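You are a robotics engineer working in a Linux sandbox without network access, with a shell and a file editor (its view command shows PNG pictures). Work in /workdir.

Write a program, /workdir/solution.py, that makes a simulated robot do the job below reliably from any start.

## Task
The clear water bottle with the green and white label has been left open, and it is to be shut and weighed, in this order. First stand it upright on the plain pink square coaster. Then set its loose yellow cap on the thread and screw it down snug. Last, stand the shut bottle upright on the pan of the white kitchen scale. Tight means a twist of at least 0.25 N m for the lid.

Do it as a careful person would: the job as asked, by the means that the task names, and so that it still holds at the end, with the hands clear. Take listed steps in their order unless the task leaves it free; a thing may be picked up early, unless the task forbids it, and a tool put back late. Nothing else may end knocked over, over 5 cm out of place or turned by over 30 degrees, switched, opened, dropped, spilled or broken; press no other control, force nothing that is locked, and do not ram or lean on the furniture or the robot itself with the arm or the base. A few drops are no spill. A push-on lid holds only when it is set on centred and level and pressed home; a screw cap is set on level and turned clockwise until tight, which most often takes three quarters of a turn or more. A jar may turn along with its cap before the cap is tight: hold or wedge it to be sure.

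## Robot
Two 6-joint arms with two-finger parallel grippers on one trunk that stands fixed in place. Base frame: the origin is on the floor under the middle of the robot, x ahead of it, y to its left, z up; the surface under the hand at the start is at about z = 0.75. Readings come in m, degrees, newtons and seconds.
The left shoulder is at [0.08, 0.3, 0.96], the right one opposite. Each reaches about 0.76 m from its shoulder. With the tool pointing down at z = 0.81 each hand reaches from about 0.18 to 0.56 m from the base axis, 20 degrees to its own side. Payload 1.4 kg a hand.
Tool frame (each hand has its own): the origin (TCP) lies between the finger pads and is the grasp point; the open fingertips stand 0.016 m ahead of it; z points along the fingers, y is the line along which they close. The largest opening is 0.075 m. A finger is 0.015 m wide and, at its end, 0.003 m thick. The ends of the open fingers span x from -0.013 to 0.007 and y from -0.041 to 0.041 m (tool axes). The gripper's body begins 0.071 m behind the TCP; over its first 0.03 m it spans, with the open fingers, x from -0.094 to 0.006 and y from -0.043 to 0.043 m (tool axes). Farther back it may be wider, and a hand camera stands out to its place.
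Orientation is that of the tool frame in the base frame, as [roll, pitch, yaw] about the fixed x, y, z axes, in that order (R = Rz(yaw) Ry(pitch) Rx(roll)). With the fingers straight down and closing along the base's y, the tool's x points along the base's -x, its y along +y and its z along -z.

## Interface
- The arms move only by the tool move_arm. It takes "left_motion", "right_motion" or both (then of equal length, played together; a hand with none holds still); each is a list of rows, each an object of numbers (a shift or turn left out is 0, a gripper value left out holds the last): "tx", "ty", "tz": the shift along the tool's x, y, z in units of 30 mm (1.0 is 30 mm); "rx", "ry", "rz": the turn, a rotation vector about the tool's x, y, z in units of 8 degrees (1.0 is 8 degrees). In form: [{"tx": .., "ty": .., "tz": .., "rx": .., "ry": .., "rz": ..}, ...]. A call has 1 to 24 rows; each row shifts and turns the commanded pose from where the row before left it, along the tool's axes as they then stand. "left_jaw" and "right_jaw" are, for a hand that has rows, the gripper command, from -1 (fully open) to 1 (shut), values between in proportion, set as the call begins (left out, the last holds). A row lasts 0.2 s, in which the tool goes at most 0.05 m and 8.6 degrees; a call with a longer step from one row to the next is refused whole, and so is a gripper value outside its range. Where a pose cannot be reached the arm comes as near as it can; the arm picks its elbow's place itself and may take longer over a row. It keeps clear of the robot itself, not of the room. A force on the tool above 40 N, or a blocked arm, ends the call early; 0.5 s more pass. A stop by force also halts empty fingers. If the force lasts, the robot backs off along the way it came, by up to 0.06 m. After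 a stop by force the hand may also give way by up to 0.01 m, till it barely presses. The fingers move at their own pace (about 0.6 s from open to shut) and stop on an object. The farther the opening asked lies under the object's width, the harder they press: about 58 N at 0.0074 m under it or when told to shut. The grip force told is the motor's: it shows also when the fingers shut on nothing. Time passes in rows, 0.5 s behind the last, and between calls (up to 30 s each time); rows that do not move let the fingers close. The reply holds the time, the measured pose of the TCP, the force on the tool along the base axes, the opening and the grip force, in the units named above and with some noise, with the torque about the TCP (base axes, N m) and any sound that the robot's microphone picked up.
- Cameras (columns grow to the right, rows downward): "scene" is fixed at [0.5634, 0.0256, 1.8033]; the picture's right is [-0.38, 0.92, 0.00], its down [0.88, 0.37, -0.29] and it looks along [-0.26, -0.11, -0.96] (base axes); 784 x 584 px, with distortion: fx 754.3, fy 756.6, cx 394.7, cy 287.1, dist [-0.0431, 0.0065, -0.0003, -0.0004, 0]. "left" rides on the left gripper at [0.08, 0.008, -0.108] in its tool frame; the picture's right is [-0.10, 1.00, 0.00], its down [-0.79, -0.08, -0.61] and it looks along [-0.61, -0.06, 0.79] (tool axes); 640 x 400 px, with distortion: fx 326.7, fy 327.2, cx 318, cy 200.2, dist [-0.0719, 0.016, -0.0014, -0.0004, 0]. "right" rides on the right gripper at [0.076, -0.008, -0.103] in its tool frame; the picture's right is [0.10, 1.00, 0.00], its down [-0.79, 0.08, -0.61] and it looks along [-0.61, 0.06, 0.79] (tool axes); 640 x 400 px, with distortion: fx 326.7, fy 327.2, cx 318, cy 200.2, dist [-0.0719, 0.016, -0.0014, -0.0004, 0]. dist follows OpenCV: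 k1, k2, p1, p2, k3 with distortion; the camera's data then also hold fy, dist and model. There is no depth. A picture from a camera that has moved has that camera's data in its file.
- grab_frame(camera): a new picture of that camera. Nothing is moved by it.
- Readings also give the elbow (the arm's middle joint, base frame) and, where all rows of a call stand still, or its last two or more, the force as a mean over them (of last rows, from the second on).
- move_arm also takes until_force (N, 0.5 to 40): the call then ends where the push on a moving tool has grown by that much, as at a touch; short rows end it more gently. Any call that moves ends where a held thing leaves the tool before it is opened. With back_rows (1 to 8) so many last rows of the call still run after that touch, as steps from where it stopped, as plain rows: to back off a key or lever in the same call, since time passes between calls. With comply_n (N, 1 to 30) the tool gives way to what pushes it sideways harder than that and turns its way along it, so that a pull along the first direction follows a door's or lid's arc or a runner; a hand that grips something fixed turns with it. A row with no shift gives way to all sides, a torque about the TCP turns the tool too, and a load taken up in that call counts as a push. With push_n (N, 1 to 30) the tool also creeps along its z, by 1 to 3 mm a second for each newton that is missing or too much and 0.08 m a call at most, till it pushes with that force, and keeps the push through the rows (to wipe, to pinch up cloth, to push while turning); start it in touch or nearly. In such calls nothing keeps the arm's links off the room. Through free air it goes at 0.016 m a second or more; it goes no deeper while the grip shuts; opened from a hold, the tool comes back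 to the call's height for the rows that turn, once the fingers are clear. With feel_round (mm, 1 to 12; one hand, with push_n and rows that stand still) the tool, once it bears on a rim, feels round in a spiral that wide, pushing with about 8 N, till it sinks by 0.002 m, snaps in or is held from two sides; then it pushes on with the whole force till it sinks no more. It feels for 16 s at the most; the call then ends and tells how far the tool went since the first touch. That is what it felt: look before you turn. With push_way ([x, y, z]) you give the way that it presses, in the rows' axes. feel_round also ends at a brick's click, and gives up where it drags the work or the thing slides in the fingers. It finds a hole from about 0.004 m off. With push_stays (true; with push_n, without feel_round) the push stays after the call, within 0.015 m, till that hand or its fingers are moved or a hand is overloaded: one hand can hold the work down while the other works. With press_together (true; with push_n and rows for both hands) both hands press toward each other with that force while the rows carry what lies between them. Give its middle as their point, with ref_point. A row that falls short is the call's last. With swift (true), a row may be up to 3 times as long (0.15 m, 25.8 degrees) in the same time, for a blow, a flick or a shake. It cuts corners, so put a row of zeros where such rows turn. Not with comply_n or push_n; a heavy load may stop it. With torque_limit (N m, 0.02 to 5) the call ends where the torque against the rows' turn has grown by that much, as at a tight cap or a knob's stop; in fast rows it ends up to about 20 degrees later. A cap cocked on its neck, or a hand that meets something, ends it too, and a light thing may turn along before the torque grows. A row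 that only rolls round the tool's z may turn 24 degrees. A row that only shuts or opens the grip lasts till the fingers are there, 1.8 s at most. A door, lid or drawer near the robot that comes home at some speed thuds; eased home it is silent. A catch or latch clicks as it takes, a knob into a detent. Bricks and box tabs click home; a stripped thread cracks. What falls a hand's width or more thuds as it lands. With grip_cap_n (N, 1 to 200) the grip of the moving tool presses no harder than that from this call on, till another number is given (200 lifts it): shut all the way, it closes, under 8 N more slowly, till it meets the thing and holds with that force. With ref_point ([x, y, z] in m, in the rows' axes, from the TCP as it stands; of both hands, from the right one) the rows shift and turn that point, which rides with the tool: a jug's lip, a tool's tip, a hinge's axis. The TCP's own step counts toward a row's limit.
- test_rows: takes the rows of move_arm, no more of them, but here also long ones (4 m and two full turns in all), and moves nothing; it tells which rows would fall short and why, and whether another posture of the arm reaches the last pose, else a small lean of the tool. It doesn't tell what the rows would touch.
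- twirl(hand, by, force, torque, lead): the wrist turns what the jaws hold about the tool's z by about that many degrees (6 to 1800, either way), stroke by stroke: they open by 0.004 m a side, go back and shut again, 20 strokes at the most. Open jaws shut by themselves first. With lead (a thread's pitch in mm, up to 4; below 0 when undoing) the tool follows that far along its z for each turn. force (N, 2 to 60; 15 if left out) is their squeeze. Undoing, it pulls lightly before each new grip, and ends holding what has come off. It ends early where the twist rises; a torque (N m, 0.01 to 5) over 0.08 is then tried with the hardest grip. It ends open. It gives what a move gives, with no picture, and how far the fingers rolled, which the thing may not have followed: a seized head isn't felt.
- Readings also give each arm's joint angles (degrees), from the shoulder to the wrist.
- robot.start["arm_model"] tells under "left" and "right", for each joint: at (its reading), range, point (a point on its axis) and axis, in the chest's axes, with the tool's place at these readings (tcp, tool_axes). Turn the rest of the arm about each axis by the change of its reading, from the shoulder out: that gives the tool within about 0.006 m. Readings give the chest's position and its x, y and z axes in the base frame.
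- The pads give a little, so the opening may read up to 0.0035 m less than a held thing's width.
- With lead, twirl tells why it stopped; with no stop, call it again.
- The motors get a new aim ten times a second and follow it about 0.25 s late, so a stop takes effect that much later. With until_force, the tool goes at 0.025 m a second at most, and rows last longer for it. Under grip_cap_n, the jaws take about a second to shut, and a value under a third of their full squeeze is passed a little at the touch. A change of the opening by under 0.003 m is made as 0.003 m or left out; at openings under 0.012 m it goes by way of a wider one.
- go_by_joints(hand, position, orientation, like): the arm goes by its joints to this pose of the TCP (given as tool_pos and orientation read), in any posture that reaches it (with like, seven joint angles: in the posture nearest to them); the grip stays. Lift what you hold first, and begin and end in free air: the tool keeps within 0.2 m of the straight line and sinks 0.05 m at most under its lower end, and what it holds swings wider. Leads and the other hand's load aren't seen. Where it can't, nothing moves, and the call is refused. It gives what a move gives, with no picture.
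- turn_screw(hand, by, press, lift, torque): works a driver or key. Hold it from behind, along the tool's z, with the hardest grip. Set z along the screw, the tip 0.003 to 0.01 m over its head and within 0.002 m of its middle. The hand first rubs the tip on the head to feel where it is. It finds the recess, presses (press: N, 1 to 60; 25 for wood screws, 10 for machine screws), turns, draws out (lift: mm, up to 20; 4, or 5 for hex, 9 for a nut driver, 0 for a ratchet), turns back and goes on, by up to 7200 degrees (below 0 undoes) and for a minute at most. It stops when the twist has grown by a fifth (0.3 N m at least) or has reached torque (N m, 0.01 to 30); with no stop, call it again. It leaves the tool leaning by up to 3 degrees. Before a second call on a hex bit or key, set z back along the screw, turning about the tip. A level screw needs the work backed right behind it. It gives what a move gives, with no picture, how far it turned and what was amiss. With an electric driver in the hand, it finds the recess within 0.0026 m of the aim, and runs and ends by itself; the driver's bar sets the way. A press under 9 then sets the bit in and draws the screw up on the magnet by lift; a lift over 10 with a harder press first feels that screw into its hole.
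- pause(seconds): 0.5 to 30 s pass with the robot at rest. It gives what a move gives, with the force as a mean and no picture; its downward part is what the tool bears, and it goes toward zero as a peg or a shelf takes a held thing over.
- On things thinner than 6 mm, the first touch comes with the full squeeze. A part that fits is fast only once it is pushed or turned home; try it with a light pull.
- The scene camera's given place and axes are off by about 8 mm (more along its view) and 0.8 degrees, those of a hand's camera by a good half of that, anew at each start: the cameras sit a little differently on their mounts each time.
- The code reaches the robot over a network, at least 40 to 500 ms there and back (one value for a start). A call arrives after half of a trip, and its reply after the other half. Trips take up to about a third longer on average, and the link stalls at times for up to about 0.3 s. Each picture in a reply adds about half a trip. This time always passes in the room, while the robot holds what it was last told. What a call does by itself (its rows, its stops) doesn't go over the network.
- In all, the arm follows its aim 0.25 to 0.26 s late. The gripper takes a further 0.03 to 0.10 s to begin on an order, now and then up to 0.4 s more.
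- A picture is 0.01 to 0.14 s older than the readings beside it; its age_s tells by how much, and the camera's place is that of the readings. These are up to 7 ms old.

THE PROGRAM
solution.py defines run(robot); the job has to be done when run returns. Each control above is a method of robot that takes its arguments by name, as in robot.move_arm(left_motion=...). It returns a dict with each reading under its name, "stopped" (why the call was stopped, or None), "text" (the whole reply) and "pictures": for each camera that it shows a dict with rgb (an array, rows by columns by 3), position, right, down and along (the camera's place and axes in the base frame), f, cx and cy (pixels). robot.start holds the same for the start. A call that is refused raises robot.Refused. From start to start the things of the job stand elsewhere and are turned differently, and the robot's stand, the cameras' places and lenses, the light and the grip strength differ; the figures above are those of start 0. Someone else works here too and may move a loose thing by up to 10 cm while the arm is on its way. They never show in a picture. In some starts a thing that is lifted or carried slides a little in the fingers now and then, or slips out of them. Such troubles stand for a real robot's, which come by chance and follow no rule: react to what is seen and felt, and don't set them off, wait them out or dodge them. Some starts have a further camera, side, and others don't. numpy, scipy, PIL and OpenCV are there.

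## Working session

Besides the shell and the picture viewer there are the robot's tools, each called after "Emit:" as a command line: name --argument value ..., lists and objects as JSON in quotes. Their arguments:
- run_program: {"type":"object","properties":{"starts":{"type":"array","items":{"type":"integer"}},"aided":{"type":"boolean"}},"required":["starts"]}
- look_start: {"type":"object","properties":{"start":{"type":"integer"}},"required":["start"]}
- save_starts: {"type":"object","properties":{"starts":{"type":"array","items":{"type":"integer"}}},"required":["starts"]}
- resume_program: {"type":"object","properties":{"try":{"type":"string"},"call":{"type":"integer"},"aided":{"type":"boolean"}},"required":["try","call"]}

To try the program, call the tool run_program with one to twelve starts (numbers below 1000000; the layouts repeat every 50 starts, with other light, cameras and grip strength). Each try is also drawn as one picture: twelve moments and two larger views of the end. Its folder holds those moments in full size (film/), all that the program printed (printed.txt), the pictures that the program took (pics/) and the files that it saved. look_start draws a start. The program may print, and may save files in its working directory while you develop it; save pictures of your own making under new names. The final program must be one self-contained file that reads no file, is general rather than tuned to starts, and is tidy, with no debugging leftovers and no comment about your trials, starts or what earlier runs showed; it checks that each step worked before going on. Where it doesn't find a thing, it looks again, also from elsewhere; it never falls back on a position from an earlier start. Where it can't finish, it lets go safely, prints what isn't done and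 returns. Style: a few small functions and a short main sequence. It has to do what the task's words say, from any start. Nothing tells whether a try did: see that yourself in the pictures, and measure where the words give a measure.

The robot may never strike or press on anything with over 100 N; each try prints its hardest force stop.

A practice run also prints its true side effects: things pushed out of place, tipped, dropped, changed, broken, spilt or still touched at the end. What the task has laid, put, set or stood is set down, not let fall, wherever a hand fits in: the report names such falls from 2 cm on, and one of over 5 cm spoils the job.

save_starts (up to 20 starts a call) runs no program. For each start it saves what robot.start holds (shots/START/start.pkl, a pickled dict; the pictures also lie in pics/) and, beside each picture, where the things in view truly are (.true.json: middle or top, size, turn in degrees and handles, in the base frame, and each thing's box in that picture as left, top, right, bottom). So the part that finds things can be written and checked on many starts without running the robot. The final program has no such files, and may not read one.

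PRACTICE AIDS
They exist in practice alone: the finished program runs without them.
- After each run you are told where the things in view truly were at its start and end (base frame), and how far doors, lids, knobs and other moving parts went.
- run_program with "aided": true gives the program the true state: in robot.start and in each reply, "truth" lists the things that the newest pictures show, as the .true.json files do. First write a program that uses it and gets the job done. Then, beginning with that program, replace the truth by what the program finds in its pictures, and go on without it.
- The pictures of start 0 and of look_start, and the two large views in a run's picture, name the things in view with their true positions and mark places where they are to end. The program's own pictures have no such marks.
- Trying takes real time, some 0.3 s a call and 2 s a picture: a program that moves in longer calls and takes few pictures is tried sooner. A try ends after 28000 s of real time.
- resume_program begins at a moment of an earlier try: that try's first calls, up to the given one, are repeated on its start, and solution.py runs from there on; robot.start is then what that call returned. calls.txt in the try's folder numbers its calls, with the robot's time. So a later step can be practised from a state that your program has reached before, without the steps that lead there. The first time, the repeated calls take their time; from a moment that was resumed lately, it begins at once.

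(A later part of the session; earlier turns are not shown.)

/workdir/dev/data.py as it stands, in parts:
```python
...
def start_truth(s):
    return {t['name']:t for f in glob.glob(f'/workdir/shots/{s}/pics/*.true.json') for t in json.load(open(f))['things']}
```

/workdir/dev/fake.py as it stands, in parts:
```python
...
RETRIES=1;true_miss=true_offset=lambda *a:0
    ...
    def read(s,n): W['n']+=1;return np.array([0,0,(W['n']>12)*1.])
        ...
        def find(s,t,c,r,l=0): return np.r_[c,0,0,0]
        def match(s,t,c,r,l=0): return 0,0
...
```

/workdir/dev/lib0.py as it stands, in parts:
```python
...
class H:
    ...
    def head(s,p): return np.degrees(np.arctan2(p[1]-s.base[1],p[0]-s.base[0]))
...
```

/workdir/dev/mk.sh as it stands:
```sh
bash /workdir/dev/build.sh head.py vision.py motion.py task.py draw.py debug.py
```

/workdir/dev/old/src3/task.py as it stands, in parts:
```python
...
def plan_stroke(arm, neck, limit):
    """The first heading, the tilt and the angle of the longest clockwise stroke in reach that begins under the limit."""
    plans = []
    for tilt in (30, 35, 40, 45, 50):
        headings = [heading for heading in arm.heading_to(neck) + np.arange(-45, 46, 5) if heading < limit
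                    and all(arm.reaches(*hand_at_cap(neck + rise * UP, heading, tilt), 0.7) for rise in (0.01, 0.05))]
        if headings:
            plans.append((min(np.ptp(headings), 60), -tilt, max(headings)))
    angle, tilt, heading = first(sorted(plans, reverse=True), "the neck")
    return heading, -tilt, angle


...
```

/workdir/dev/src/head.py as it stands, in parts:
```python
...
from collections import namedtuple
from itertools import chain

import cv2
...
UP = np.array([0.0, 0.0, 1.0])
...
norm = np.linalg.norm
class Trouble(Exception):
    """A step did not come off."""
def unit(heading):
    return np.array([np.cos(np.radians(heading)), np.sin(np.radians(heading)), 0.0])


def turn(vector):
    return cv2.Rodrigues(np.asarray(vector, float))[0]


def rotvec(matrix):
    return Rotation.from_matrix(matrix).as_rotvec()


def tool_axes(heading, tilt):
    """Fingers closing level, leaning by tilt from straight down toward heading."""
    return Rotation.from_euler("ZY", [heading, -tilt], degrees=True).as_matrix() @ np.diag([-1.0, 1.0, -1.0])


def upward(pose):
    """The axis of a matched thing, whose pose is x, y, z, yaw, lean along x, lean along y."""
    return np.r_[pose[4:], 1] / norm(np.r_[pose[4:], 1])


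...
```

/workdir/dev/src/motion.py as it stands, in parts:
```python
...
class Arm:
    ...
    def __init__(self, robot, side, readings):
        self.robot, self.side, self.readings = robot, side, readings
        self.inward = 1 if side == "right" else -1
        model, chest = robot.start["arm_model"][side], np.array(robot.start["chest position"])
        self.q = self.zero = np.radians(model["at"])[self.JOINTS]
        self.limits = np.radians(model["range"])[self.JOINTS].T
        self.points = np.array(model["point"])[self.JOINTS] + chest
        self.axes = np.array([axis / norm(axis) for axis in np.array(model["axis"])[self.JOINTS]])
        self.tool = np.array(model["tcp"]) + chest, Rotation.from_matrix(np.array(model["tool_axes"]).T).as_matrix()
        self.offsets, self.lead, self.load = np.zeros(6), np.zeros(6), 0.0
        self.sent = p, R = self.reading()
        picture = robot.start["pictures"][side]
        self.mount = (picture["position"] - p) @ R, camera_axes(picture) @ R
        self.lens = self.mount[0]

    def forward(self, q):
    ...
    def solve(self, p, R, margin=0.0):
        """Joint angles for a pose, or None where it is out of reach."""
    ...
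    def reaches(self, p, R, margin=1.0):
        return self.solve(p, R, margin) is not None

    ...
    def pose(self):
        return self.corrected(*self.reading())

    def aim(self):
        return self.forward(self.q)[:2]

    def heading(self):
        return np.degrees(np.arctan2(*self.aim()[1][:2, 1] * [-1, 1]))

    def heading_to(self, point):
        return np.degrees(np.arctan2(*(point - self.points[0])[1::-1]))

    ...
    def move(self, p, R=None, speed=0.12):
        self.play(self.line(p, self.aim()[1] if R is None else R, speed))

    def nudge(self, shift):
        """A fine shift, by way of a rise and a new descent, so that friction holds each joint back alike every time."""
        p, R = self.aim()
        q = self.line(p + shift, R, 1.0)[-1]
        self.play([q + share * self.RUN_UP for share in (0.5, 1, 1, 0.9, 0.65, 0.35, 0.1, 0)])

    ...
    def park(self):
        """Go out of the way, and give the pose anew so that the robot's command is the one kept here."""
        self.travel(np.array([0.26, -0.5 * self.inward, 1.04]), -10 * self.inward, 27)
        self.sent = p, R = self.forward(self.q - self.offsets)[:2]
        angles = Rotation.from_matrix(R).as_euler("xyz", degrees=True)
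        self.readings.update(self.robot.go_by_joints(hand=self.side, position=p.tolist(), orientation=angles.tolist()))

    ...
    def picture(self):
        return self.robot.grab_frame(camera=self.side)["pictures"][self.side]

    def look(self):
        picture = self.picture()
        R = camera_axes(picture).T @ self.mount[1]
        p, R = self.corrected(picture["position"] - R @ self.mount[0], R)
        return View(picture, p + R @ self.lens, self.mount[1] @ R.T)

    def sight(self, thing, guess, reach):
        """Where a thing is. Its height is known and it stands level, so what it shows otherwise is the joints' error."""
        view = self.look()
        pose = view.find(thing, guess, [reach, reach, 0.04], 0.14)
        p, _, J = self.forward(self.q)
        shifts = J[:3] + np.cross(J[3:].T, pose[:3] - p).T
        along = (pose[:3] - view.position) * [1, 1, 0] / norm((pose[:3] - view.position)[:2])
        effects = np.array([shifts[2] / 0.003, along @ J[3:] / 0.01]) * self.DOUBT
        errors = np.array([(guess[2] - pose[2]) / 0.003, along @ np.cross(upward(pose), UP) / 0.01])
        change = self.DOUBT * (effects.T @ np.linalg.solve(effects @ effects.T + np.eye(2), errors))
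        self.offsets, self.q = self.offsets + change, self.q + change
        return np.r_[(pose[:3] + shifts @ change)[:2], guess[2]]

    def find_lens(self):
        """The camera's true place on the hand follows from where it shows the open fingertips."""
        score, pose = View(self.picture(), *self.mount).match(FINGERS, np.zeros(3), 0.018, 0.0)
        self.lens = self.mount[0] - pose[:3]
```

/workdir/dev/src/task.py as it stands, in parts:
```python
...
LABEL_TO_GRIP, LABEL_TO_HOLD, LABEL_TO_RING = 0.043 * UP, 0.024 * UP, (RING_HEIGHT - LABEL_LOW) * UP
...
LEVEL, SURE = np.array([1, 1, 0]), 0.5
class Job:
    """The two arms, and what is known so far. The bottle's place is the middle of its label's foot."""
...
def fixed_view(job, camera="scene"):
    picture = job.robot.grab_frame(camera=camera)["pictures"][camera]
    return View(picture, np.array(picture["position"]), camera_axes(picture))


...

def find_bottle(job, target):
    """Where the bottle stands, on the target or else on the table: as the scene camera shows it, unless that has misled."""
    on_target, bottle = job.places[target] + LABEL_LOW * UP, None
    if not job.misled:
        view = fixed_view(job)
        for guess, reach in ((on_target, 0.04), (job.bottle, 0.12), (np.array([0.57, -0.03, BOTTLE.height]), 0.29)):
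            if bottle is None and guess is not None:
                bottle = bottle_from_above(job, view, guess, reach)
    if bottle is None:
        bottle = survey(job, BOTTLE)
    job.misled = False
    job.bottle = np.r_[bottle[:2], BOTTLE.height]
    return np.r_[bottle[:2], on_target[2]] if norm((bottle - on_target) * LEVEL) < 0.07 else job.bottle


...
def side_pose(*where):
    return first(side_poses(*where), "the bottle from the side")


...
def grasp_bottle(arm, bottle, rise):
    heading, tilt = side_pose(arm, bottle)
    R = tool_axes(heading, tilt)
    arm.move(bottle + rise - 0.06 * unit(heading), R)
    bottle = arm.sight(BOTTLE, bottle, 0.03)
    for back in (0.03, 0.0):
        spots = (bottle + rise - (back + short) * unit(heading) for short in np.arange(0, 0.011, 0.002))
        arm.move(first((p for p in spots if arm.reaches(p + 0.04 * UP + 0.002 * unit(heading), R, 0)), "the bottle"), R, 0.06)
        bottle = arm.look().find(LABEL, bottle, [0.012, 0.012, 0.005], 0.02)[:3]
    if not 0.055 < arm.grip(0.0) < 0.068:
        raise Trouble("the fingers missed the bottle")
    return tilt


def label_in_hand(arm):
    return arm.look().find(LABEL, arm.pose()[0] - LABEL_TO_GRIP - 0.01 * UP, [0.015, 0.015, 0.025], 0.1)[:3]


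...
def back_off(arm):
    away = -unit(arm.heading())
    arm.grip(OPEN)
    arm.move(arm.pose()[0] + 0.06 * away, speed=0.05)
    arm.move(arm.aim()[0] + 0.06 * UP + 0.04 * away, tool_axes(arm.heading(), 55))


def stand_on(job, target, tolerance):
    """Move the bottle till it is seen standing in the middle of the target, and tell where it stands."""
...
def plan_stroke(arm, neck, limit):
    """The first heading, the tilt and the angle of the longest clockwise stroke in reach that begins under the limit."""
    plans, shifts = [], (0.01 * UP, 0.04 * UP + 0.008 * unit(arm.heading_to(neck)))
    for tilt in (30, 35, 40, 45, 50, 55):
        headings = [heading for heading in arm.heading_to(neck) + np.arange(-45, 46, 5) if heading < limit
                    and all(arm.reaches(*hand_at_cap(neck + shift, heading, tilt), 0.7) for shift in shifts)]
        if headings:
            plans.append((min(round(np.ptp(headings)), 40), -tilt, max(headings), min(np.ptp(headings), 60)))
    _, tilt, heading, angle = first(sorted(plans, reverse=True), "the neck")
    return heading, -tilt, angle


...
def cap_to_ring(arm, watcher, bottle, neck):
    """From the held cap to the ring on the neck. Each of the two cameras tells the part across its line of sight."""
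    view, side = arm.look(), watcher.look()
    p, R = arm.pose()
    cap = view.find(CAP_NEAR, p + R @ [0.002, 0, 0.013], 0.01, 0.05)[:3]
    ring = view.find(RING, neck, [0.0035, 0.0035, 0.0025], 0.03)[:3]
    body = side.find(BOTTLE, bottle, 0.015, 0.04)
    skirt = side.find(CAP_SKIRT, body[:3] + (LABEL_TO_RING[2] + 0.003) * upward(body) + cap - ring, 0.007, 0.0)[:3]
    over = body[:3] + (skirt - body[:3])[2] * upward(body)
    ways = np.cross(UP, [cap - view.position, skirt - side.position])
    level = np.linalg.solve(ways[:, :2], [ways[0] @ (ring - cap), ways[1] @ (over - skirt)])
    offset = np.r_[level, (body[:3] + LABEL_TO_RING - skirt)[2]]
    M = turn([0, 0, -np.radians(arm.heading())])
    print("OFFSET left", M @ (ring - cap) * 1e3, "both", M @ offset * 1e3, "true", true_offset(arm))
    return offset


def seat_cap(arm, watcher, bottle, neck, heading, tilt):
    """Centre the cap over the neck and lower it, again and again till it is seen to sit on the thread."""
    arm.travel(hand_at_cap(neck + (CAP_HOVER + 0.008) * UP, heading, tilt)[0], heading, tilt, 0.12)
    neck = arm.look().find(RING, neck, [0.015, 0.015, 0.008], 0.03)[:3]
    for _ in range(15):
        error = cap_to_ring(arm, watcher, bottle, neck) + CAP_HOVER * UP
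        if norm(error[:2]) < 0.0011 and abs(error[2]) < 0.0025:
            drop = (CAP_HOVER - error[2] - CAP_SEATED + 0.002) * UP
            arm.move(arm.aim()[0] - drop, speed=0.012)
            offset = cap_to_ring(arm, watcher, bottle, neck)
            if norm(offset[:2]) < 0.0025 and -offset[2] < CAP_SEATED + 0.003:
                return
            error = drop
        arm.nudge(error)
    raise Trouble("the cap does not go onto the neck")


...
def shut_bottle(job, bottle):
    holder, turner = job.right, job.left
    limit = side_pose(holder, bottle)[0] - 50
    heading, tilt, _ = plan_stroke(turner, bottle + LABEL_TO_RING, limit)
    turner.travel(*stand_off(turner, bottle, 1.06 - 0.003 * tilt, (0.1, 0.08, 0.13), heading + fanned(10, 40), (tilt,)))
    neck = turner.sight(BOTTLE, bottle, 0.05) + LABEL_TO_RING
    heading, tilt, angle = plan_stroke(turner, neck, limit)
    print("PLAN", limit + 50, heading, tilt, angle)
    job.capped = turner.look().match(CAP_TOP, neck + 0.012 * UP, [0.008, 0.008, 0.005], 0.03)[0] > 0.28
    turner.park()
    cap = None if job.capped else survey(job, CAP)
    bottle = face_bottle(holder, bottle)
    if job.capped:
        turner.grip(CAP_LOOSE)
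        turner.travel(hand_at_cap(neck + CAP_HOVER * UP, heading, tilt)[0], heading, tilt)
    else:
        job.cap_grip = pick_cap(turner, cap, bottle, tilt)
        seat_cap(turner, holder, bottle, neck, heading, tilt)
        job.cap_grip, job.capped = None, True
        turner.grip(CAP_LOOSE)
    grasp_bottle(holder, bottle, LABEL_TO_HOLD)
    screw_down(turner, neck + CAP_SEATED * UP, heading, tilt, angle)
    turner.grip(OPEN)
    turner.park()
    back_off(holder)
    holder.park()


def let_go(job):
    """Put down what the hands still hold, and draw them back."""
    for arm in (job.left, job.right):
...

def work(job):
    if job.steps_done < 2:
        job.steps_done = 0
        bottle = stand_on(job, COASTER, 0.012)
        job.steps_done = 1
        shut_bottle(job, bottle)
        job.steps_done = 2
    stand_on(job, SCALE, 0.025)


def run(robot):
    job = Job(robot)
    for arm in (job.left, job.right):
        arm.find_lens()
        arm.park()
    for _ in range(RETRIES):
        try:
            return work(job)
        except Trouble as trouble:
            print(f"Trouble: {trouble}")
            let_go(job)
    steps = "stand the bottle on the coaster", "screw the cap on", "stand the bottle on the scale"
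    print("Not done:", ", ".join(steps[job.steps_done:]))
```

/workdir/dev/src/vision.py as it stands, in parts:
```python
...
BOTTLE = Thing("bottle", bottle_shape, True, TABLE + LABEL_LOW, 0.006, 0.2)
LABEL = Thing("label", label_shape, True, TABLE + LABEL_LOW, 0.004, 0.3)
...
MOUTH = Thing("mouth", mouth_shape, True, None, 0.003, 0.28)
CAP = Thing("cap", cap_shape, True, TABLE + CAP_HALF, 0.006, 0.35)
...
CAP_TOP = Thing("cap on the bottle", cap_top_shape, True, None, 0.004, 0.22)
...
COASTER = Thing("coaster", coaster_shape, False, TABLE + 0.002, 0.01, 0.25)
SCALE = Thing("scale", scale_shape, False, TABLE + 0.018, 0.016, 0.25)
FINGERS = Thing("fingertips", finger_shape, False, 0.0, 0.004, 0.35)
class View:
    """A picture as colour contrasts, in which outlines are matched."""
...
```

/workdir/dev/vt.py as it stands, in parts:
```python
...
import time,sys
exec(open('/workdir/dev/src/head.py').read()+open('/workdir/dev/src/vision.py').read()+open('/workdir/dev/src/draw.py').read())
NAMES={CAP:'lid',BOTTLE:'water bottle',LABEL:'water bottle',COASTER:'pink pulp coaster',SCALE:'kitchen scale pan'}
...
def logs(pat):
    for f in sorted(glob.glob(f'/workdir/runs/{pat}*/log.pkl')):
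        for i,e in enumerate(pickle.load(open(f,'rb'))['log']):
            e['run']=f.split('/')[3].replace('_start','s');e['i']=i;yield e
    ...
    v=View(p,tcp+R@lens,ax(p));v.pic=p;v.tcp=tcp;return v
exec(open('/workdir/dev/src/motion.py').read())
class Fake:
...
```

```bash
cd /workdir/dev; cat fake.py | head -60; cat data.py | head -30
```

```text
"""Kinematic dry run over the layouts: vision returns the truth, the arms follow exactly."""
import sys;sys.path.insert(0,'/workdir/dev')
from vt import *
import io,contextlib,traceback
src=open('/workdir/dev/src/task.py').read();exec(src)
RETRIES=1;true_miss=true_offset=lambda *a:0
def dry(n,jit):
    T=start_truth(n);rb=Fake(n);job=Job(rb);rng=np.random.default_rng(n+int(jit*1e4))
    J=lambda:np.r_[rng.uniform(-1,1,2)*jit,0]
    W=dict(b=np.r_[T['water bottle']['centre'][:2],BOTTLE.height]+J(),cap=np.array(T['lid']['centre'])+J(),held=None,n=0)
    P={COASTER:np.r_[T['pink pulp coaster']['centre'][:2],COASTER.height]+J(),SCALE:np.r_[T['kitchen scale pan']['top'][:2],SCALE.height]+J()}
    def send(s,rows,**o):
        if W['held']: W['b']=W['held'].aim()[0]-LABEL_TO_GRIP
    Arm.send=send;Arm.pose=lambda s:s.aim()
    Arm.park=lambda s:s.travel(np.array([0.26,-0.5*s.inward,1.04]),-10*s.inward,27)
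    def grip(s,gap,force=25):
        side=s.aim()[1][2,2]>-.45
        if side: W['held']=None if gap else s
        return gap or (.061 if side else .031)
    Arm.grip=grip;Arm.sight=lambda s,t,g,r:g
    def read(s,n): W['n']+=1;return np.array([0,0,(W['n']>12)*1.])
    Arm.read=read
    class V:
        def find(s,t,c,r,l=0): return np.r_[c,0,0,0]
        def match(s,t,c,r,l=0): return 0,0
    Arm.look=lambda s:V()
    G=globals();G['fixed_view']=lambda *a:V();G['follow']=lambda *a:True
    G['survey']=lambda job,t,*a:W['cap'] if t is CAP else P[t]
    G['bottle_from_above']=lambda j,v,g,r:W['b'];G['label_in_hand']=lambda a:W['b']
    def c2r(arm,w,b,neck):
        p,R=arm.aim();return neck-(p+R@[.007,0,.016]+.002*unit(arm.heading())+.004*UP)
    G['cap_to_ring']=c2r
    try:
        with contextlib.redirect_stdout(io.StringIO()):
            job.left.park();job.right.park();work(job)
    except Exception as e: return f"{n} {e} "+'>'.join(f.name for f in traceback.extract_tb(e.__traceback__)[1:])+f" b{W['b'][:2]*100} cap{W['cap'][:2]*100}"
if __name__=='__main__':
    from multiprocessing import Pool
    with Pool(2) as Q:
        for jit in map(float,sys.argv[1:]): print('jitter',jit);print('\n'.join(r for r in Q.starmap(dry,[(n,jit) for n in range(40)]) if r))
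import pickle,glob,numpy as np,cv2,re,json
np.set_printoptions(precision=1,suppress=True,linewidth=220)
def shots(tags=None,pat='01[12]'):
    for f in sorted(glob.glob(f'/workdir/runs/{pat}_*/data.pkl')):
        s=int(re.search(r'start(\d+)',f).group(1))
        for sh in pickle.load(open(f,'rb'))['shots']:
            if tags is None or sh['tag'] in tags:
                sh['pic']['rgb']=cv2.imdecode(sh['pic']['png'],1);sh['start']=s
                sh['T']=dict(start_truth(s),**{t['name']:t for t in sh['rd']['truth']})
                yield sh
def starts(cams=('scene','side')):
    for s in range(40):
        d=pickle.load(open(f'/workdir/shots/{s}/start.pkl','rb'));T={}
        for c in d['pictures']: T.update({t['name']:t for t in json.load(open(f'/workdir/shots/{s}/pics/000_{c}.true.json'))['things']})
        for c in cams:
            if c in d['pictures']: yield dict(start=s,tag='start',cam=c,pic=d['pictures'][c],T=T,rd=d)
def start_truth(s):
    return {t['name']:t for f in glob.glob(f'/workdir/shots/{s}/pics/*.true.json') for t in json.load(open(f))['things']}
```

```bash
cd /workdir/dev; cat > /tmp/a.py <<'E'
import sys;sys.path.insert(0,'/workdir/dev')
from vt import *
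exec(open('/workdir/dev/src/task.py').read())
np.set_printoptions(precision=0,suppress=True,linewidth=200)
for n in range(40):
    T=start_truth(n);job=Job(Fake(n));c=np.r_[T['pink pulp coaster']['centre'][:2],BOTTLE.height+.002]
    job.left.q=job.left.solve(np.array([.26,.5,1.04]),tool_axes(10,27))
    lim=side_pose(job.right,c)[0]-50
    r=norm((c-job.left.points[0])[:2]);u=unit(job.left.heading_to(c))
    print(n,'b',np.array(T['water bottle']['centre'][:2])*100,'co',c[:2]*100,'cap',np.array(T['lid']['centre'][:2])*100,'sc',np.array(T['kitchen scale pan']['top'][:2])*100,'r%.0f'%(r*100),np.array(plan_stroke(job.left,c+LABEL_TO_RING,lim)),np.array(plan_stroke(job.left,c+LABEL_TO_RING+.015*u,lim)),'side' in job.robot.start['pictures'])
E
python3 /tmp/a.py | sed 's/  */ /g; s/\.//g; s/\[ /[/g'
```

```text
0 b [53 -5] co [39 8] cap [43 23] sc [45 -24] r39 [-3 30 60] [-3 30 60] False
1 b [68 6] co [48 6] cap [53 27] sc [55 -20] r48 [-9 30 60] [-9 30 60] True
2 b [65 -6] co [44 16] cap [53 17] sc [55 -30] r40 [-0 30 60] [-0 30 60] False
3 b [58 2] co [39 15] cap [48 29] sc [50 -18] r36 [1 30 60] [1 30 60] True
4 b [57 -6] co [57 5] cap [48 20] sc [50 -26] r57 [-16 45 50] [-16 45 40] False
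5 b [56 -6] co [46 6] cap [52 22] sc [54 -25] r47 [-11 30 60] [-11 30 60] False
6 b [77 -3] co [47 12] cap [54 22] sc [55 -25] r44 [-8 30 60] [-8 30 60] True
7 b [71 -13] co [42 8] cap [48 24] sc [50 -24] r43 [-7 30 60] [-7 30 60] False
8 b [49 7] co [47 19] cap [48 33] sc [50 -14] r43 [-5 30 55] [-5 30 55] True
9 b [68 -1] co [39 17] cap [48 21] sc [50 -26] r35 [4 30 60] [4 30 60] False
10 b [55 -8] co [51 10] cap [53 22] sc [55 -25] r49 [-9 30 60] [-9 30 55] False
11 b [58 -7] co [36 2] cap [42 22] sc [44 -25] r41 [2 30 60] [2 30 60] False
12 b [43 5] co [45 24] cap [43 35] sc [45 -12] r40 [1 30 55] [1 30 55] True
13 b [46 -1] co [34 -6] cap [38 17] sc [40 -30] r45 [-7 30 60] [-7 30 60] True
14 b [62 1] co [46 7] cap [48 33] sc [50 -14] r46 [-10 30 60] [-10 30 60] False
15 b [68 5] co [49 12] cap [48 29] sc [50 -18] r46 [-8 30 60] [-8 30 60] True
16 b [48 -3] co [38 18] cap [44 27] sc [46 -20] r34 [4 30 60] [4 30 60] True
17 b [66 6] co [50 13] cap [51 27] sc [53 -20] r47 [-7 30 60] [-7 30 60] True
18 b [62 2] co [41 11] cap [43 20] sc [45 -26] r40 [-3 30 60] [-3 30 60] False
19 b [45 -2] co [36 20] cap [48 25] sc [50 -22] r32 [7 30 60] [7 30 60] True
20 b [62 0] co [44 4] cap [48 17] sc [50 -30] r46 [-9 30 60] [-9 30 60] True
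21 b [47 12] co [45 25] cap [48 38] sc [50 -10] r39 [3 30 55] [3 30 55] False
22 b [58 9] co [41 30] cap [53 34] sc [55 -13] r35 [5 30 50] [5 30 50] False
23 b [66 -3] co [51 13] cap [54 22] sc [56 -25] r48 [-11 30 55] [-11 30 55] False
24 b [62 -1] co [44 7] cap [48 19] sc [50 -28] r44 [-7 30 60] [-7 30 60] True
25 b [59 -8] co [55 12] cap [57 22] sc [59 -25] r52 [-10 30 40] [-10 35 45] True
26 b [44 -10] co [50 4] cap [43 19] sc [45 -28] r51 [-15 30 50] [-15 35 55] True
27 b [70 0] co [38 28] cap [48 36] sc [50 -11] r32 [11 30 60] [11 30 60] True
28 b [66 -8] co [51 -1] cap [54 17] sc [56 -30] r55 [-20 35 40] [-20 40 50] False
29 b [45 -4] co [49 16] cap [38 27] sc [40 -20] r46 [-8 30 55] [-8 30 55] True
30 b [43 -10] co [55 8] cap [46 22] sc [48 -25] r53 [-14 35 45] [-14 40 50] True
31 b [42 -9] co [49 6] cap [43 17] sc [45 -30] r49 [-14 30 60] [-14 30 55] False
32 b [61 -22] co [47 -14] cap [53 10] sc [55 -37] r60 [-17 50 60] [-22 50 50] False
33 b [59 -9] co [44 3] cap [44 22] sc [46 -25] r47 [-10 30 60] [-10 30 60] False
34 b [63 -1] co [45 19] cap [56 27] sc [58 -20] r40 [-1 30 60] [-1 30 60] True
35 b [64 -14] co [45 -5] cap [48 17] sc [50 -30] r52 [-17 30 55] [-17 35 60] False
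36 b [66 -2] co [46 14] cap [43 26] sc [45 -21] r43 [-7 30 60] [-7 30 60] False
37 b [46 10] co [33 20] cap [43 40] sc [45 -8] r29 [9 30 60] [9 30 60] False
38 b [46 1] co [52 15] cap [48 26] sc [50 -21] r48 [-8 30 55] [-8 30 55] False
39 b [51 8] co [50 20] cap [53 37] sc [55 -10] r46 [-3 30 55] [-3 30 55] False
```

```bash
cd /workdir/dev; cp -r src old/src4; python3 - <<'E'
def sub(s,a,b):
    assert s.count(a)==1,(s.count(a),a)
    return s.replace(a,b)
s=open('src/motion.py').read()
s=sub(s,'''    def nudge(self, shift):''','''    def move_toward(self, p, tilt, speed):
        """Go as far as the arm reaches toward a place and a tilt."""
        (p0, R0), R = self.aim(), self.aim()[1] if tilt is None else tool_axes(self.heading(), tilt)
        poses = ((p0 + share * (p - p0), turn(share * rotvec(R @ R0.T)) @ R0) for share in np.linspace(1, 0, 9))
        self.move(*next((pose for pose in poses if self.reaches(*pose, 0.1)), (p0, R0)), speed)

    def nudge(self, shift):''')
s=sub(s,'''        pose = view.find(thing, guess, [reach, reach, 0.04], 0.14)''','''        pose = view.find(thing, guess, [reach, reach, min(0.04, 0.7 * reach)], 0.14)''')
s=sub(s,'''        effects = np.array([shifts[2] / 0.003, along @ J[3:] / 0.01]) * self.DOUBT
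        errors = np.array([(guess[2] - pose[2]) / 0.003, along @ np.cross(upward(pose), UP) / 0.01])''','''        noise = np.array([0.003, 0.01 if thing is BOTTLE else 0.1])
        effects = np.array([shifts[2], along @ J[3:]]) * self.DOUBT / noise[:, None]
        errors = np.array([guess[2] - pose[2], along @ np.cross(upward(pose), UP)]) / noise''')
s=sub(s,'''        score, pose = View(self.picture(), *self.mount).match(FINGERS, np.zeros(3), 0.018, 0.0)
        self.lens = self.mount[0] - pose[:3]''','''        score, pose = View(self.picture(), *self.mount).match(FINGERS, np.zeros(3), 0.018, 0.0)
        if score > self.lens_score:
            self.lens, self.lens_score = self.mount[0] - pose[:3], score''')
s=sub(s,'''        self.lens = self.mount[0]
''','''        self.lens, self.lens_score = self.mount[0], FINGERS.least_score
''')
open('src/motion.py','w').write(s)

s=open('src/task.py').read()
s=sub(s,'''def find_bottle(job, target):''','''def check_cap(job):
    """Note whether the cap is on the bottle, if the bottle shows where it was last seen."""
    view = fixed_view(job)
    for thing, rise, least in ((MOUTH, 0.002, MOUTH.least_score), (CAP, 0.009, SURE)):
        if view.match(thing, job.bottle + LABEL_TO_RING + rise * UP, 0.03 * LEVEL, 0.0)[0] > least:
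            job.capped = thing is CAP
            return


def find_bottle(job, target):''')
s=sub(s,'''    bottle = arm.sight(BOTTLE, bottle, 0.03)''','''    bottle = arm.sight(LABEL, bottle, 0.03)''')
s=sub(s,'''[0.012, 0.012, 0.005], 0.02)[:3]''','''[0.012, 0.012, 0.005], 0.12)[:3]''')
s=sub(s,'''[0.015, 0.015, 0.025], 0.1)[:3]''','''[0.015, 0.015, 0.025], 0.14)[:3]''')
s=sub(s,'''    arm.move(arm.pose()[0] + 0.06 * away, speed=0.05)
    arm.move(arm.aim()[0] + 0.06 * UP + 0.04 * away, tool_axes(arm.heading(), 55))''','''    arm.move_toward(arm.pose()[0] + 0.06 * away, None, 0.05)
    arm.move_toward(arm.aim()[0] + 0.06 * UP + 0.04 * away, 55, 0.12)''')
s=sub(s,'''(30, 35, 40, 45, 50, 55)''','''(30, 35, 40, 45, 50)''')
s=sub(s,'''        if headings:
            plans''','''        if len(headings) > 3:
            plans''')
s=sub(s,'''neck, [0.0035, 0.0035, 0.0025], 0.03)''','''neck, [0.008, 0.008, 0.0025], 0.03)''')
s=sub(s,'''        if norm(error[:2]) < 0.0011 and abs(error[2]) < 0.0025:''','''        if norm(error[:2]) < 0.0011 and abs(error[2]) < 0.004:''')
s=sub(s,'''            error = drop
        arm.nudge(error)''','''            arm.nudge(drop)
        else:
            arm.nudge(error * [1, 1, 1 if abs(error[2]) > 0.006 else 0.6])''')
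s=sub(s,'''    neck = turner.sight(BOTTLE, bottle, 0.05) + LABEL_TO_RING''','''    neck = turner.sight(BOTTLE, bottle, 0.07) + LABEL_TO_RING''')
s=sub(s,'''    job.capped = turner.look().match(CAP_TOP, neck + 0.012 * UP, [0.008, 0.008, 0.005], 0.03)[0] > 0.28
''','')
s=sub(s,'''    back_off(holder)
    holder.park()
''','''    back_off(holder)
    holder.park()
    check_cap(job)
    if not job.capped:
        raise Trouble("the cap is not on the bottle")
''')
a=s.index('def work(job)')
s=s[:a]+'''def work(job):
    if job.bottle is not None:
        check_cap(job)
    if job.steps_done < 2:
        job.steps_done = 0
        bottle = stand_on(job, COASTER, 0.012)
        job.steps_done = 1
        shut_bottle(job, bottle)
        job.steps_done = 2
    stand_on(job, SCALE, 0.025)


def run(robot):
    job = Job(robot)
    job.left.find_lens()
    job.right.find_lens()
    for _ in range(RETRIES):
        try:
            let_go(job)
            return work(job)
        except (Trouble, robot.Refused) as trouble:
            print(f"Trouble: {trouble}")
    with suppress(Trouble, robot.Refused):
        let_go(job)
    steps = "stand the bottle on the coaster", "screw the cap on", "stand the bottle on the scale"
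    print("Not done:", ", ".join(steps[job.steps_done:]))
'''
open('src/task.py','w').write(s)
s=open('src/head.py').read()
s=sub(s,'from itertools import chain\n','from contextlib import suppress\n')
open('src/head.py','w').write(s)
s=open('fake.py').read()
s=sub(s,"G['follow']=","G['check_cap']=lambda j:0;G['follow']=")
open('fake.py','w').write(s)
E
python3 fake.py 0.015; bash mk.sh; python3 - <<'E'
import sys;sys.path.insert(0,'/workdir/dev')
from vt import *
print(sorted(round(e['score'],2) for e in logs('02') if e['thing']=='fingertips'))
E
```

```text
jitter 0.015

[np.float32(0.5), np.float32(0.51), np.float32(0.55), np.float32(0.55), np.float32(0.55), np.float32(0.59), np.float32(0.59), np.float32(0.59), np.float32(0.6), np.float32(0.6), np.float32(0.61), np.float32(0.63), np.float32(0.63), np.float32(0.63), np.float32(0.63), np.float32(0.63), np.float32(0.64), np.float32(0.64), np.float32(0.64), np.float32(0.65), np.float32(0.65), np.float32(0.65), np.float32(0.66), np.float32(0.66), np.float32(0.66), np.float32(0.66), np.float32(0.66), np.float32(0.66), np.float32(0.66), np.float32(0.66)]
```

Emit:
run_program --starts '[32,27,4,28,37,9]' --aided true

```text
start 32: the program ran to its end; ended at 475 s after 287 calls; force stops 0; side effects: none; picture: runs/026_start32/film.png
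truly, at the start (base frame, m): water bottle middle [0.607, -0.215, 0.856], turned 168.0 degrees; pink pulp coaster middle [0.471, -0.142, 0.751], turned -130.0 degrees; kitchen scale pan top [0.548, -0.371, 0.768], turned -90.0 degrees; kitchen scale tare button middle [0.444, -0.426, 0.769], slid to -0.0 (shut 0.0, open 0.002); kitchen scale middle [0.53, -0.371, 0.759], turned -90.0 degrees; lid middle [0.53, 0.099, 0.756], turned -90.0 degrees; pink cards in an open sleeve middle [0.47, -0.55, 0.751], turned -90.0 degrees; middle bench drawer middle [0.578, 0.251, 0.63], slid to 0.0 (shut 0.0, open 0.36); right bench drawer middle [0.578, -0.364, 0.63], slid to 0.0 (shut 0.0, open 0.36); rough cream art board middle [0.705, 0.26, 0.751], turned -88.0 degrees; blank art board middle [0.71, 0.41, 0.751], turned -92.0 degrees; sponge middle [0.7, 0.115, 0.766]; blue wave gift box lid middle [0.69, -0.59, 0.779], turned -88.0 degrees; blue wave gift box middle [0.69, -0.59, 0.77], turned -88.0 degrees; blank art board middle [0.71, 0.56, 0.751], turned -87.0 degrees
truly, at the end (base frame, m): water bottle middle [0.56, -0.369, 0.874], turned 154.0 degrees; pink pulp coaster middle [0.471, -0.142, 0.751], turned -131.0 degrees; kitchen scale pan top [0.548, -0.371, 0.768], turned -90.0 degrees; lid middle [0.56, -0.369, 0.978], turned -46.0 degrees; kitchen scale tare button middle [0.444, -0.426, 0.769], slid to -0.0 (shut 0.0, open 0.002); pink cards in an open sleeve middle [0.47, -0.55, 0.751], turned -90.0 degrees; kitchen scale middle [0.53, -0.371, 0.759], turned -90.0 degrees
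truly, parts that move: kitchen scale tare button slides from 0 (shut) to 2 (open) mm: -0 at the start, -0 to -0 on the way, -0 at the end; middle bench drawer slides from 0 (shut) to 360 (open) mm: 0 at the start, 0 to 0 on the way, 0 at the end; right bench drawer slides from 0 (shut) to 360 (open) mm: 0 at the start, 0 to 0 on the way, 0 at the end; sealer arm turns from -28 (shut) to 0 (open) degrees: -28 at the start, -28 to -28 on the way, -28 at the end
 gap 58.5 tz -0.01 [('wat', 0.876, 5, 153.0), ('lid', 0.979, 5, -46.0)]
     r t464 lag [ 0.7 -0.6 -1.4] [-0.   0.2 -0.1] gap 74.7 tz -0.03 [('wat', 0.875, 1, 154.0), ('lid', 0.979, 1, -46.0)]
120 sc follow scale 0.68 d[-0.1 -0.1  0. ] lean[0. 0.] err[ 2.5 29.8  0. ] tilt None
121 sc bottle_from_above cap 0.66 d[ 9.5 -2.6 -0. ] lean[0. 0.] err[-0.  25.2 -2. ] tilt 0
MISS [-9.5  2.6] [-12.  -2.]
                                                                                                                                                                                                                                                                                                                                                                                                                                                                                                                                                                                                                                                                                                                                                                                                                                                                                                                                                                                                                                                                                                                                                                                                                                                                                                                                                                                                                                                                                                                                                                                                 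                                                                                                                                                                                                                                                                                                                                                                                                                                                                                                                                                                                   .

start 27: the program ran to its end; ended at 290 s after 201 calls; force stops 0; side effects: none; picture: runs/026_start27/film.png
truly, at the start (base frame, m): water bottle middle [0.695, 0.004, 0.856], turned 146.0 degrees; pink pulp coaster middle [0.379, 0.275, 0.751], turned -112.0 degrees; kitchen scale pan top [0.498, -0.109, 0.768], turned -90.0 degrees; lid middle [0.48, 0.361, 0.756], turned -90.0 degrees; kitchen scale tare button middle [0.394, -0.164, 0.769], slid to -0.0 (shut 0.0, open 0.002); pink cards in an open sleeve middle [0.42, -0.5, 0.751], turned -90.0 degrees; kitchen scale middle [0.48, -0.109, 0.759], turned -90.0 degrees; rough cream art board middle [0.655, 0.31, 0.751], turned -88.0 degrees; sponge middle [0.65, 0.165, 0.766]; blank art board middle [0.66, 0.46, 0.751], turned -92.0 degrees; blue wave gift box lid middle [0.64, -0.54, 0.779], turned -88.0 degrees; blue wave gift box middle [0.64, -0.54, 0.77], turned -88.0 degrees; blank art board middle [0.66, 0.61, 0.751], turned -87.0 degrees
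truly, at the end (base frame, m): water bottle middle [0.501, -0.119, 0.874], turned 127.0 degrees; pink pulp coaster middle [0.379, 0.275, 0.751], turned -112.0 degrees; kitchen scale pan top [0.498, -0.109, 0.768], turned -90.0 degrees; pink cards in an open sleeve middle [0.42, -0.5, 0.751], turned -90.0 degrees
truly, parts that move: kitchen scale tare button slides from 0 (shut) to 2 (open) mm: -0 at the start, -0 to -0 on the way, -0 at the end; middle bench drawer slides from 0 (shut) to 360 (open) mm: 0 at the start, 0 to 0 on the way, 0 at the end
3  0.1] gap 59.8 tz 0.01 [('wat', 0.879, 1, 127.0), ('lid', 0.982, 1, -32.0)]
     r t279 lag [-1.4  0.2 -0.3] [-0.3 -0.   0.3] gap 74.6 tz 0.0 [('wat', 0.874, 0, 127.0), ('lid', 0.978, 0, -32.0)]
 90 sc follow scale 0.63 d[-1.7  1.6  0. ] lean[0. 0.] err[ 5.7 -7.2  0. ] tilt None
 91 sc bottle_from_above cap 0.54 d[-0.2 -4.1 -0. ] lean[0. 0.] err[ 4.1 -2.8 -2. ] tilt 0
MISS [0.2 4.1] [-3. 10.]
                                                                                                                                                                                                                                                                                                                                                                                                                                                                                                                                                                                                                                                                                                                                                                                                                                                                                                                                                                                                                                                                                                                                                                                                                                                                                                                                                                                                                                                                                             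                                                                                                                                                                                                                                                                                                                                                                                                                                                                                                                                                                                                                                                                                       .

start 4: the program ran to its end; ended at 314 s after 174 calls; force stops 0; side effects: none; picture: runs/026_start4/film.png
truly, at the start (base frame, m): water bottle middle [0.568, -0.056, 0.856], turned 12.0 degrees; pink pulp coaster middle [0.571, 0.052, 0.751], turned -170.0 degrees; kitchen scale pan top [0.498, -0.265, 0.768], turned -90.0 degrees; kitchen scale tare button middle [0.394, -0.32, 0.769], slid to -0.0 (shut 0.0, open 0.002); kitchen scale middle [0.48, -0.265, 0.759], turned -90.0 degrees; lid middle [0.48, 0.205, 0.756], turned -90.0 degrees; pink cards in an open sleeve middle [0.42, -0.45, 0.751], turned -90.0 degrees; sponge middle [0.65, 0.215, 0.766]; rough cream art board middle [0.655, 0.36, 0.751], turned -88.0 degrees; blue wave gift box lid middle [0.64, -0.49, 0.779], turned -88.0 degrees; blue wave gift box middle [0.64, -0.49, 0.77], turned -88.0 degrees; blank art board middle [0.66, 0.51, 0.751], turned -92.0 degrees
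truly, at the end (base frame, m): water bottle middle [0.574, 0.056, 0.858], turned 19.0 degrees; pink pulp coaster middle [0.571, 0.052, 0.751], turned -170.0 degrees; kitchen scale pan top [0.498, -0.265, 0.768], turned -90.0 degrees; pink cards in an open sleeve middle [0.42, -0.45, 0.751], turned -90.0 degrees; kitchen scale tare button middle [0.394, -0.32, 0.769], slid to -0.0 (shut 0.0, open 0.002); kitchen scale middle [0.48, -0.265, 0.759], turned -90.0 degrees
truly, parts that move: kitchen scale tare button slides from 0 (shut) to 2 (open) mm: -0 at the start, -0 to -0 on the way, -0 at the end; water mister trigger turns from 0 (shut) to 20 (open) degrees: -0 at the start, -0 to -0 on the way, -0 at the end
1 -48.7 -14.1] lean[-2.9 -2.9] err[148.3 -10.6 -40.7] tilt 1
Trouble: the cap is not where it was expected
     l t300 lag [ 2.1 -2.6 -1.7] [0.2 0.  0.1] gap 74.5 tz 0.02 [('wat', 0.858, 0, 19.0), ('lid', 0.783, 1, -89.0)]
     r t307 lag [-3.6  1.5 -1.6] [0.2 0.4 0.2] gap 75.0 tz -0.02 [('wat', 0.858, 0, 19.0), ('lid', 0.783, 1, -89.0)]
Not done: screw the cap on, stand the bottle on the scale
                                                                                                                                                                                                                                                                                                                                                                                                                                                                                                                                                                                                                                                                                                                                                                                                                                                                                                                                                                                                                                                                                                                                                                                                                                                                                                                       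                                                                                                                                                                                                                                                                                                                                                                                                                                                                                                                                                                                                                                                                                                                                                                                                                                                             .

start 28: the program ran to its end; ended at 328 s after 253 calls; force stops 0; side effects: none; picture: runs/026_start28/film.png
truly, at the start (base frame, m): water bottle middle [0.661, -0.077, 0.856], turned 119.0 degrees; pink pulp coaster middle [0.508, -0.011, 0.751], turned -122.0 degrees; kitchen scale pan top [0.558, -0.3, 0.768], turned -90.0 degrees; kitchen scale tare button middle [0.454, -0.355, 0.769], slid to -0.0 (shut 0.0, open 0.002); kitchen scale middle [0.54, -0.3, 0.759], turned -90.0 degrees; lid middle [0.54, 0.17, 0.756], turned -90.0 degrees; pink cards in an open sleeve middle [0.42, -0.55, 0.751], turned -90.0 degrees; rough cream art board middle [0.655, 0.26, 0.751], turned -88.0 degrees; blank art board middle [0.66, 0.41, 0.751], turned -92.0 degrees; sponge middle [0.65, 0.115, 0.766]; blue wave gift box lid middle [0.64, -0.59, 0.779], turned -88.0 degrees; blank art board middle [0.66, 0.56, 0.751], turned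 -87.0 degrees; blue wave gift box middle [0.64, -0.59, 0.77], turned -88.0 degrees; dish of rice paste middle [0.83, 0.29, 0.761], turned -90.0 degrees
truly, at the end (base frame, m): water bottle middle [0.556, -0.299, 0.874], turned 100.0 degrees; pink pulp coaster middle [0.508, -0.011, 0.751], turned -123.0 degrees; kitchen scale pan top [0.558, -0.3, 0.768], turned -90.0 degrees; pink cards in an open sleeve middle [0.42, -0.55, 0.751], turned -90.0 degrees; lid middle [0.556, -0.299, 0.978], turned -24.0 degrees; kitchen scale tare button middle [0.454, -0.355, 0.769], slid to -0.0 (shut 0.0, open 0.002); kitchen scale middle [0.54, -0.3, 0.759], turned -90.0 degrees
truly, parts that move: kitchen scale tare button slides from 0 (shut) to 2 (open) mm: -0 at the start, -0 to -0 on the way, -0 at the end; middle bench drawer slides from 0 (shut) to 360 (open) mm: 0 at the start, 0 to 0 on the way, 0 at the end; sealer arm turns from -28 (shut) to 0 (open) degrees: -28 at the start, -28 to -28 on the way, -28 at the end; sealer timer dial turns from -60 (shut) to 60 (open) degrees: -60 at the start, -60 to -60 on the way, -60 at the end
 -0.1] gap 60.5 tz 0.03 [('wat', 0.875, 1, 100.0), ('lid', 0.979, 1, -25.0)]
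     r t319 lag [-0.7  0.1 -1.8] [-0.1  0.6  0.4] gap 74.5 tz -0.04 [('wat', 0.874, 0, 100.0), ('lid', 0.978, 0, -24.0)]
119 sc follow scale 0.75 d[-0.  0.  0.] lean[0. 0.] err[-2.5  0.8  0. ] tilt None
120 sc bottle_from_above cap 0.70 d[-2.2  0.2 -0. ] lean[0. 0.] err[-2.6 -0.  -2. ] tilt 0
MISS [ 2.2 -0.2] [ 2. -1.]
                                                                                                                                                                                                                                                                                                                                                                                                                                                                                                                                                                                                                                                                                                                                                                                                                                                                                                                                                                                                                                                                                                                                                                                                                                                                                                                                                                                                                                                                                                                                                                                                                                                                                                                                                                                                                                                                                                                                                                                                                                                                                                                                                               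                     .

start 37: the program ran to its end; ended at 467 s after 336 calls; force stops 0; side effects: none; picture: runs/026_start37/film.png
truly, at the start (base frame, m): water bottle middle [0.457, 0.095, 0.856], turned -154.0 degrees; pink pulp coaster middle [0.332, 0.196, 0.751], turned 30.0 degrees; kitchen scale pan top [0.448, -0.075, 0.768], turned -90.0 degrees; lid middle [0.43, 0.395, 0.756], turned -90.0 degrees; pink cards in an open sleeve middle [0.37, -0.45, 0.751], turned -90.0 degrees; kitchen scale tare button middle [0.344, -0.13, 0.769], slid to -0.0 (shut 0.0, open 0.002); sponge middle [0.6, 0.215, 0.766]; rough cream art board middle [0.605, 0.36, 0.751], turned -88.0 degrees; kitchen scale middle [0.43, -0.075, 0.759], turned -90.0 degrees; blue wave gift box lid middle [0.59, -0.49, 0.779], turned -88.0 degrees; blue wave gift box middle [0.59, -0.49, 0.77], turned -88.0 degrees; blank art board middle [0.61, 0.51, 0.751], turned -92.0 degrees; rinsing bowl middle [0.78, 0.23, 0.784], turned -90.0 degrees; dish of rice paste middle [0.78, 0.39, 0.761], turned -90.0 degrees; blank art board middle [0.61, 0.66, 0.751], turned -87.0 degrees
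truly, at the end (base frame, m): water bottle middle [0.329, 0.2, 0.858], turned -138.0 degrees; pink pulp coaster middle [0.332, 0.196, 0.751], turned 31.0 degrees; kitchen scale pan top [0.448, -0.075, 0.768], turned -90.0 degrees; pink cards in an open sleeve middle [0.37, -0.45, 0.751], turned -90.0 degrees; lid middle [0.329, 0.2, 0.962], turned -4.0 degrees; blue wave gift box lid middle [0.59, -0.49, 0.779], turned -88.0 degrees; blue wave gift box middle [0.59, -0.49, 0.77], turned -88.0 degrees
truly, parts that move: kitchen scale tare button slides from 0 (shut) to 2 (open) mm: -0 at the start, -0 to -0 on the way, -0 at the end; middle bench drawer slides from 0 (shut) to 360 (open) mm: 0 at the start, 0 to 0 on the way, 0 at the end
0.  -0.2  0.4] [-0.1 -0.1  0. ] gap 75.0 tz 0.05 [('wat', 0.859, 1, -138.0), ('lid', 0.962, 1, -4.0)]
     r t454 lag [0.7 0.6 0.6] [-0.2 -0.  -0.4] gap 74.8 tz -0.09 [('wat', 0.858, 0, -138.0), ('lid', 0.962, 0, -4.0)]
     r t459 lag [-1.6 -1.1 -2.7] [-0.3  0.2  0.3] gap 74.8 tz 0.03 [('wat', 0.858, 0, -138.0), ('lid', 0.962, 0, -4.0)]
Not done: screw the cap on, stand the bottle on the scale
                                                                                                                                                                                                                                                                                                                                                                                                                                                                                                                                                                                                                                                                                                                                                                                                                                                                                                                                                                                                                                                                                                                                                                                                                                                                                            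                                                                                                                                                                                                                                                                                                                                                                                                                                                                                                                                                                                                                                                                                                                                                                                                                                                                                        .

start 9: the program ran to its end; ended at 398 s after 263 calls; force stops 0; side effects: none; picture: runs/026_start9/film.png
truly, at the start (base frame, m): water bottle middle [0.681, -0.01, 0.856], turned -15.0 degrees; pink pulp coaster middle [0.39, 0.173, 0.751], turned 71.0 degrees; kitchen scale pan top [0.498, -0.259, 0.768], turned -90.0 degrees; kitchen scale tare button middle [0.394, -0.314, 0.769], slid to -0.0 (shut 0.0, open 0.002); kitchen scale middle [0.48, -0.259, 0.759], turned -90.0 degrees; lid middle [0.48, 0.211, 0.756], turned -90.0 degrees; pink cards in an open sleeve middle [0.42, -0.45, 0.751], turned -90.0 degrees; sponge middle [0.65, 0.215, 0.766]; rough cream art board middle [0.655, 0.36, 0.751], turned -88.0 degrees; blue wave gift box lid middle [0.64, -0.49, 0.779], turned -88.0 degrees; blue wave gift box middle [0.64, -0.49, 0.77], turned -88.0 degrees; blank art board middle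 [0.66, 0.51, 0.751], turned -92.0 degrees
truly, at the end (base frame, m): water bottle middle [0.385, 0.17, 0.858], turned 12.0 degrees; pink pulp coaster middle [0.39, 0.173, 0.751], turned 71.0 degrees; kitchen scale pan top [0.498, -0.259, 0.768], turned -90.0 degrees; pink cards in an open sleeve middle [0.42, -0.45, 0.751], turned -90.0 degrees; kitchen scale tare button middle [0.394, -0.314, 0.769], slid to -0.0 (shut 0.0, open 0.002); lid middle [0.385, 0.17, 0.962], turned 70.0 degrees; kitchen scale middle [0.48, -0.259, 0.759], turned -90.0 degrees
truly, parts that move: kitchen scale tare button slides from 0 (shut) to 2 (open) mm: -0 at the start, -0 to -0 on the way, -0 at the end; sealer arm turns from -28 (shut) to 0 (open) degrees: -28 at the start, -28 to -28 on the way, -28 at the end; middle bench drawer slides from 0 (shut) to 360 (open) mm: 0 at the start, 0 to 0 on the way, 0 at the end
.39 d[-6.4  0.8  0. ] lean[0. 0.] err[-19.7   1.6  -1.5] tilt 0
Trouble: the cap is not on the bottle
     l t393 lag [-0.1 -0.4 -0.9] [-0.1 -0.1 -0.2] gap 75.0 tz -0.01 [('wat', 0.858, 0, 12.0), ('lid', 0.962, 0, 70.0)]
     r t396 lag [ 1.6 -1.3 -0.5] [-0.1 -0.   0.2] gap 74.4 tz -0.04 [('wat', 0.858, 0, 12.0), ('lid', 0.962, 0, 70.0)]
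Not done: screw the cap on, stand the bottle on the scale
                                                                                                                                                                                                                                                                                                                                                                                                                                                                                                                                                                                                                                                                                                                                                                                                                                                                                                                                                                                                                                                                                                                                                                                                                                                                                                                                                                                                                                                                                                                                                                                                                                                                                                                                                                                                                                                                                                                                                                                                                                                                                                                                                                                    .
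```

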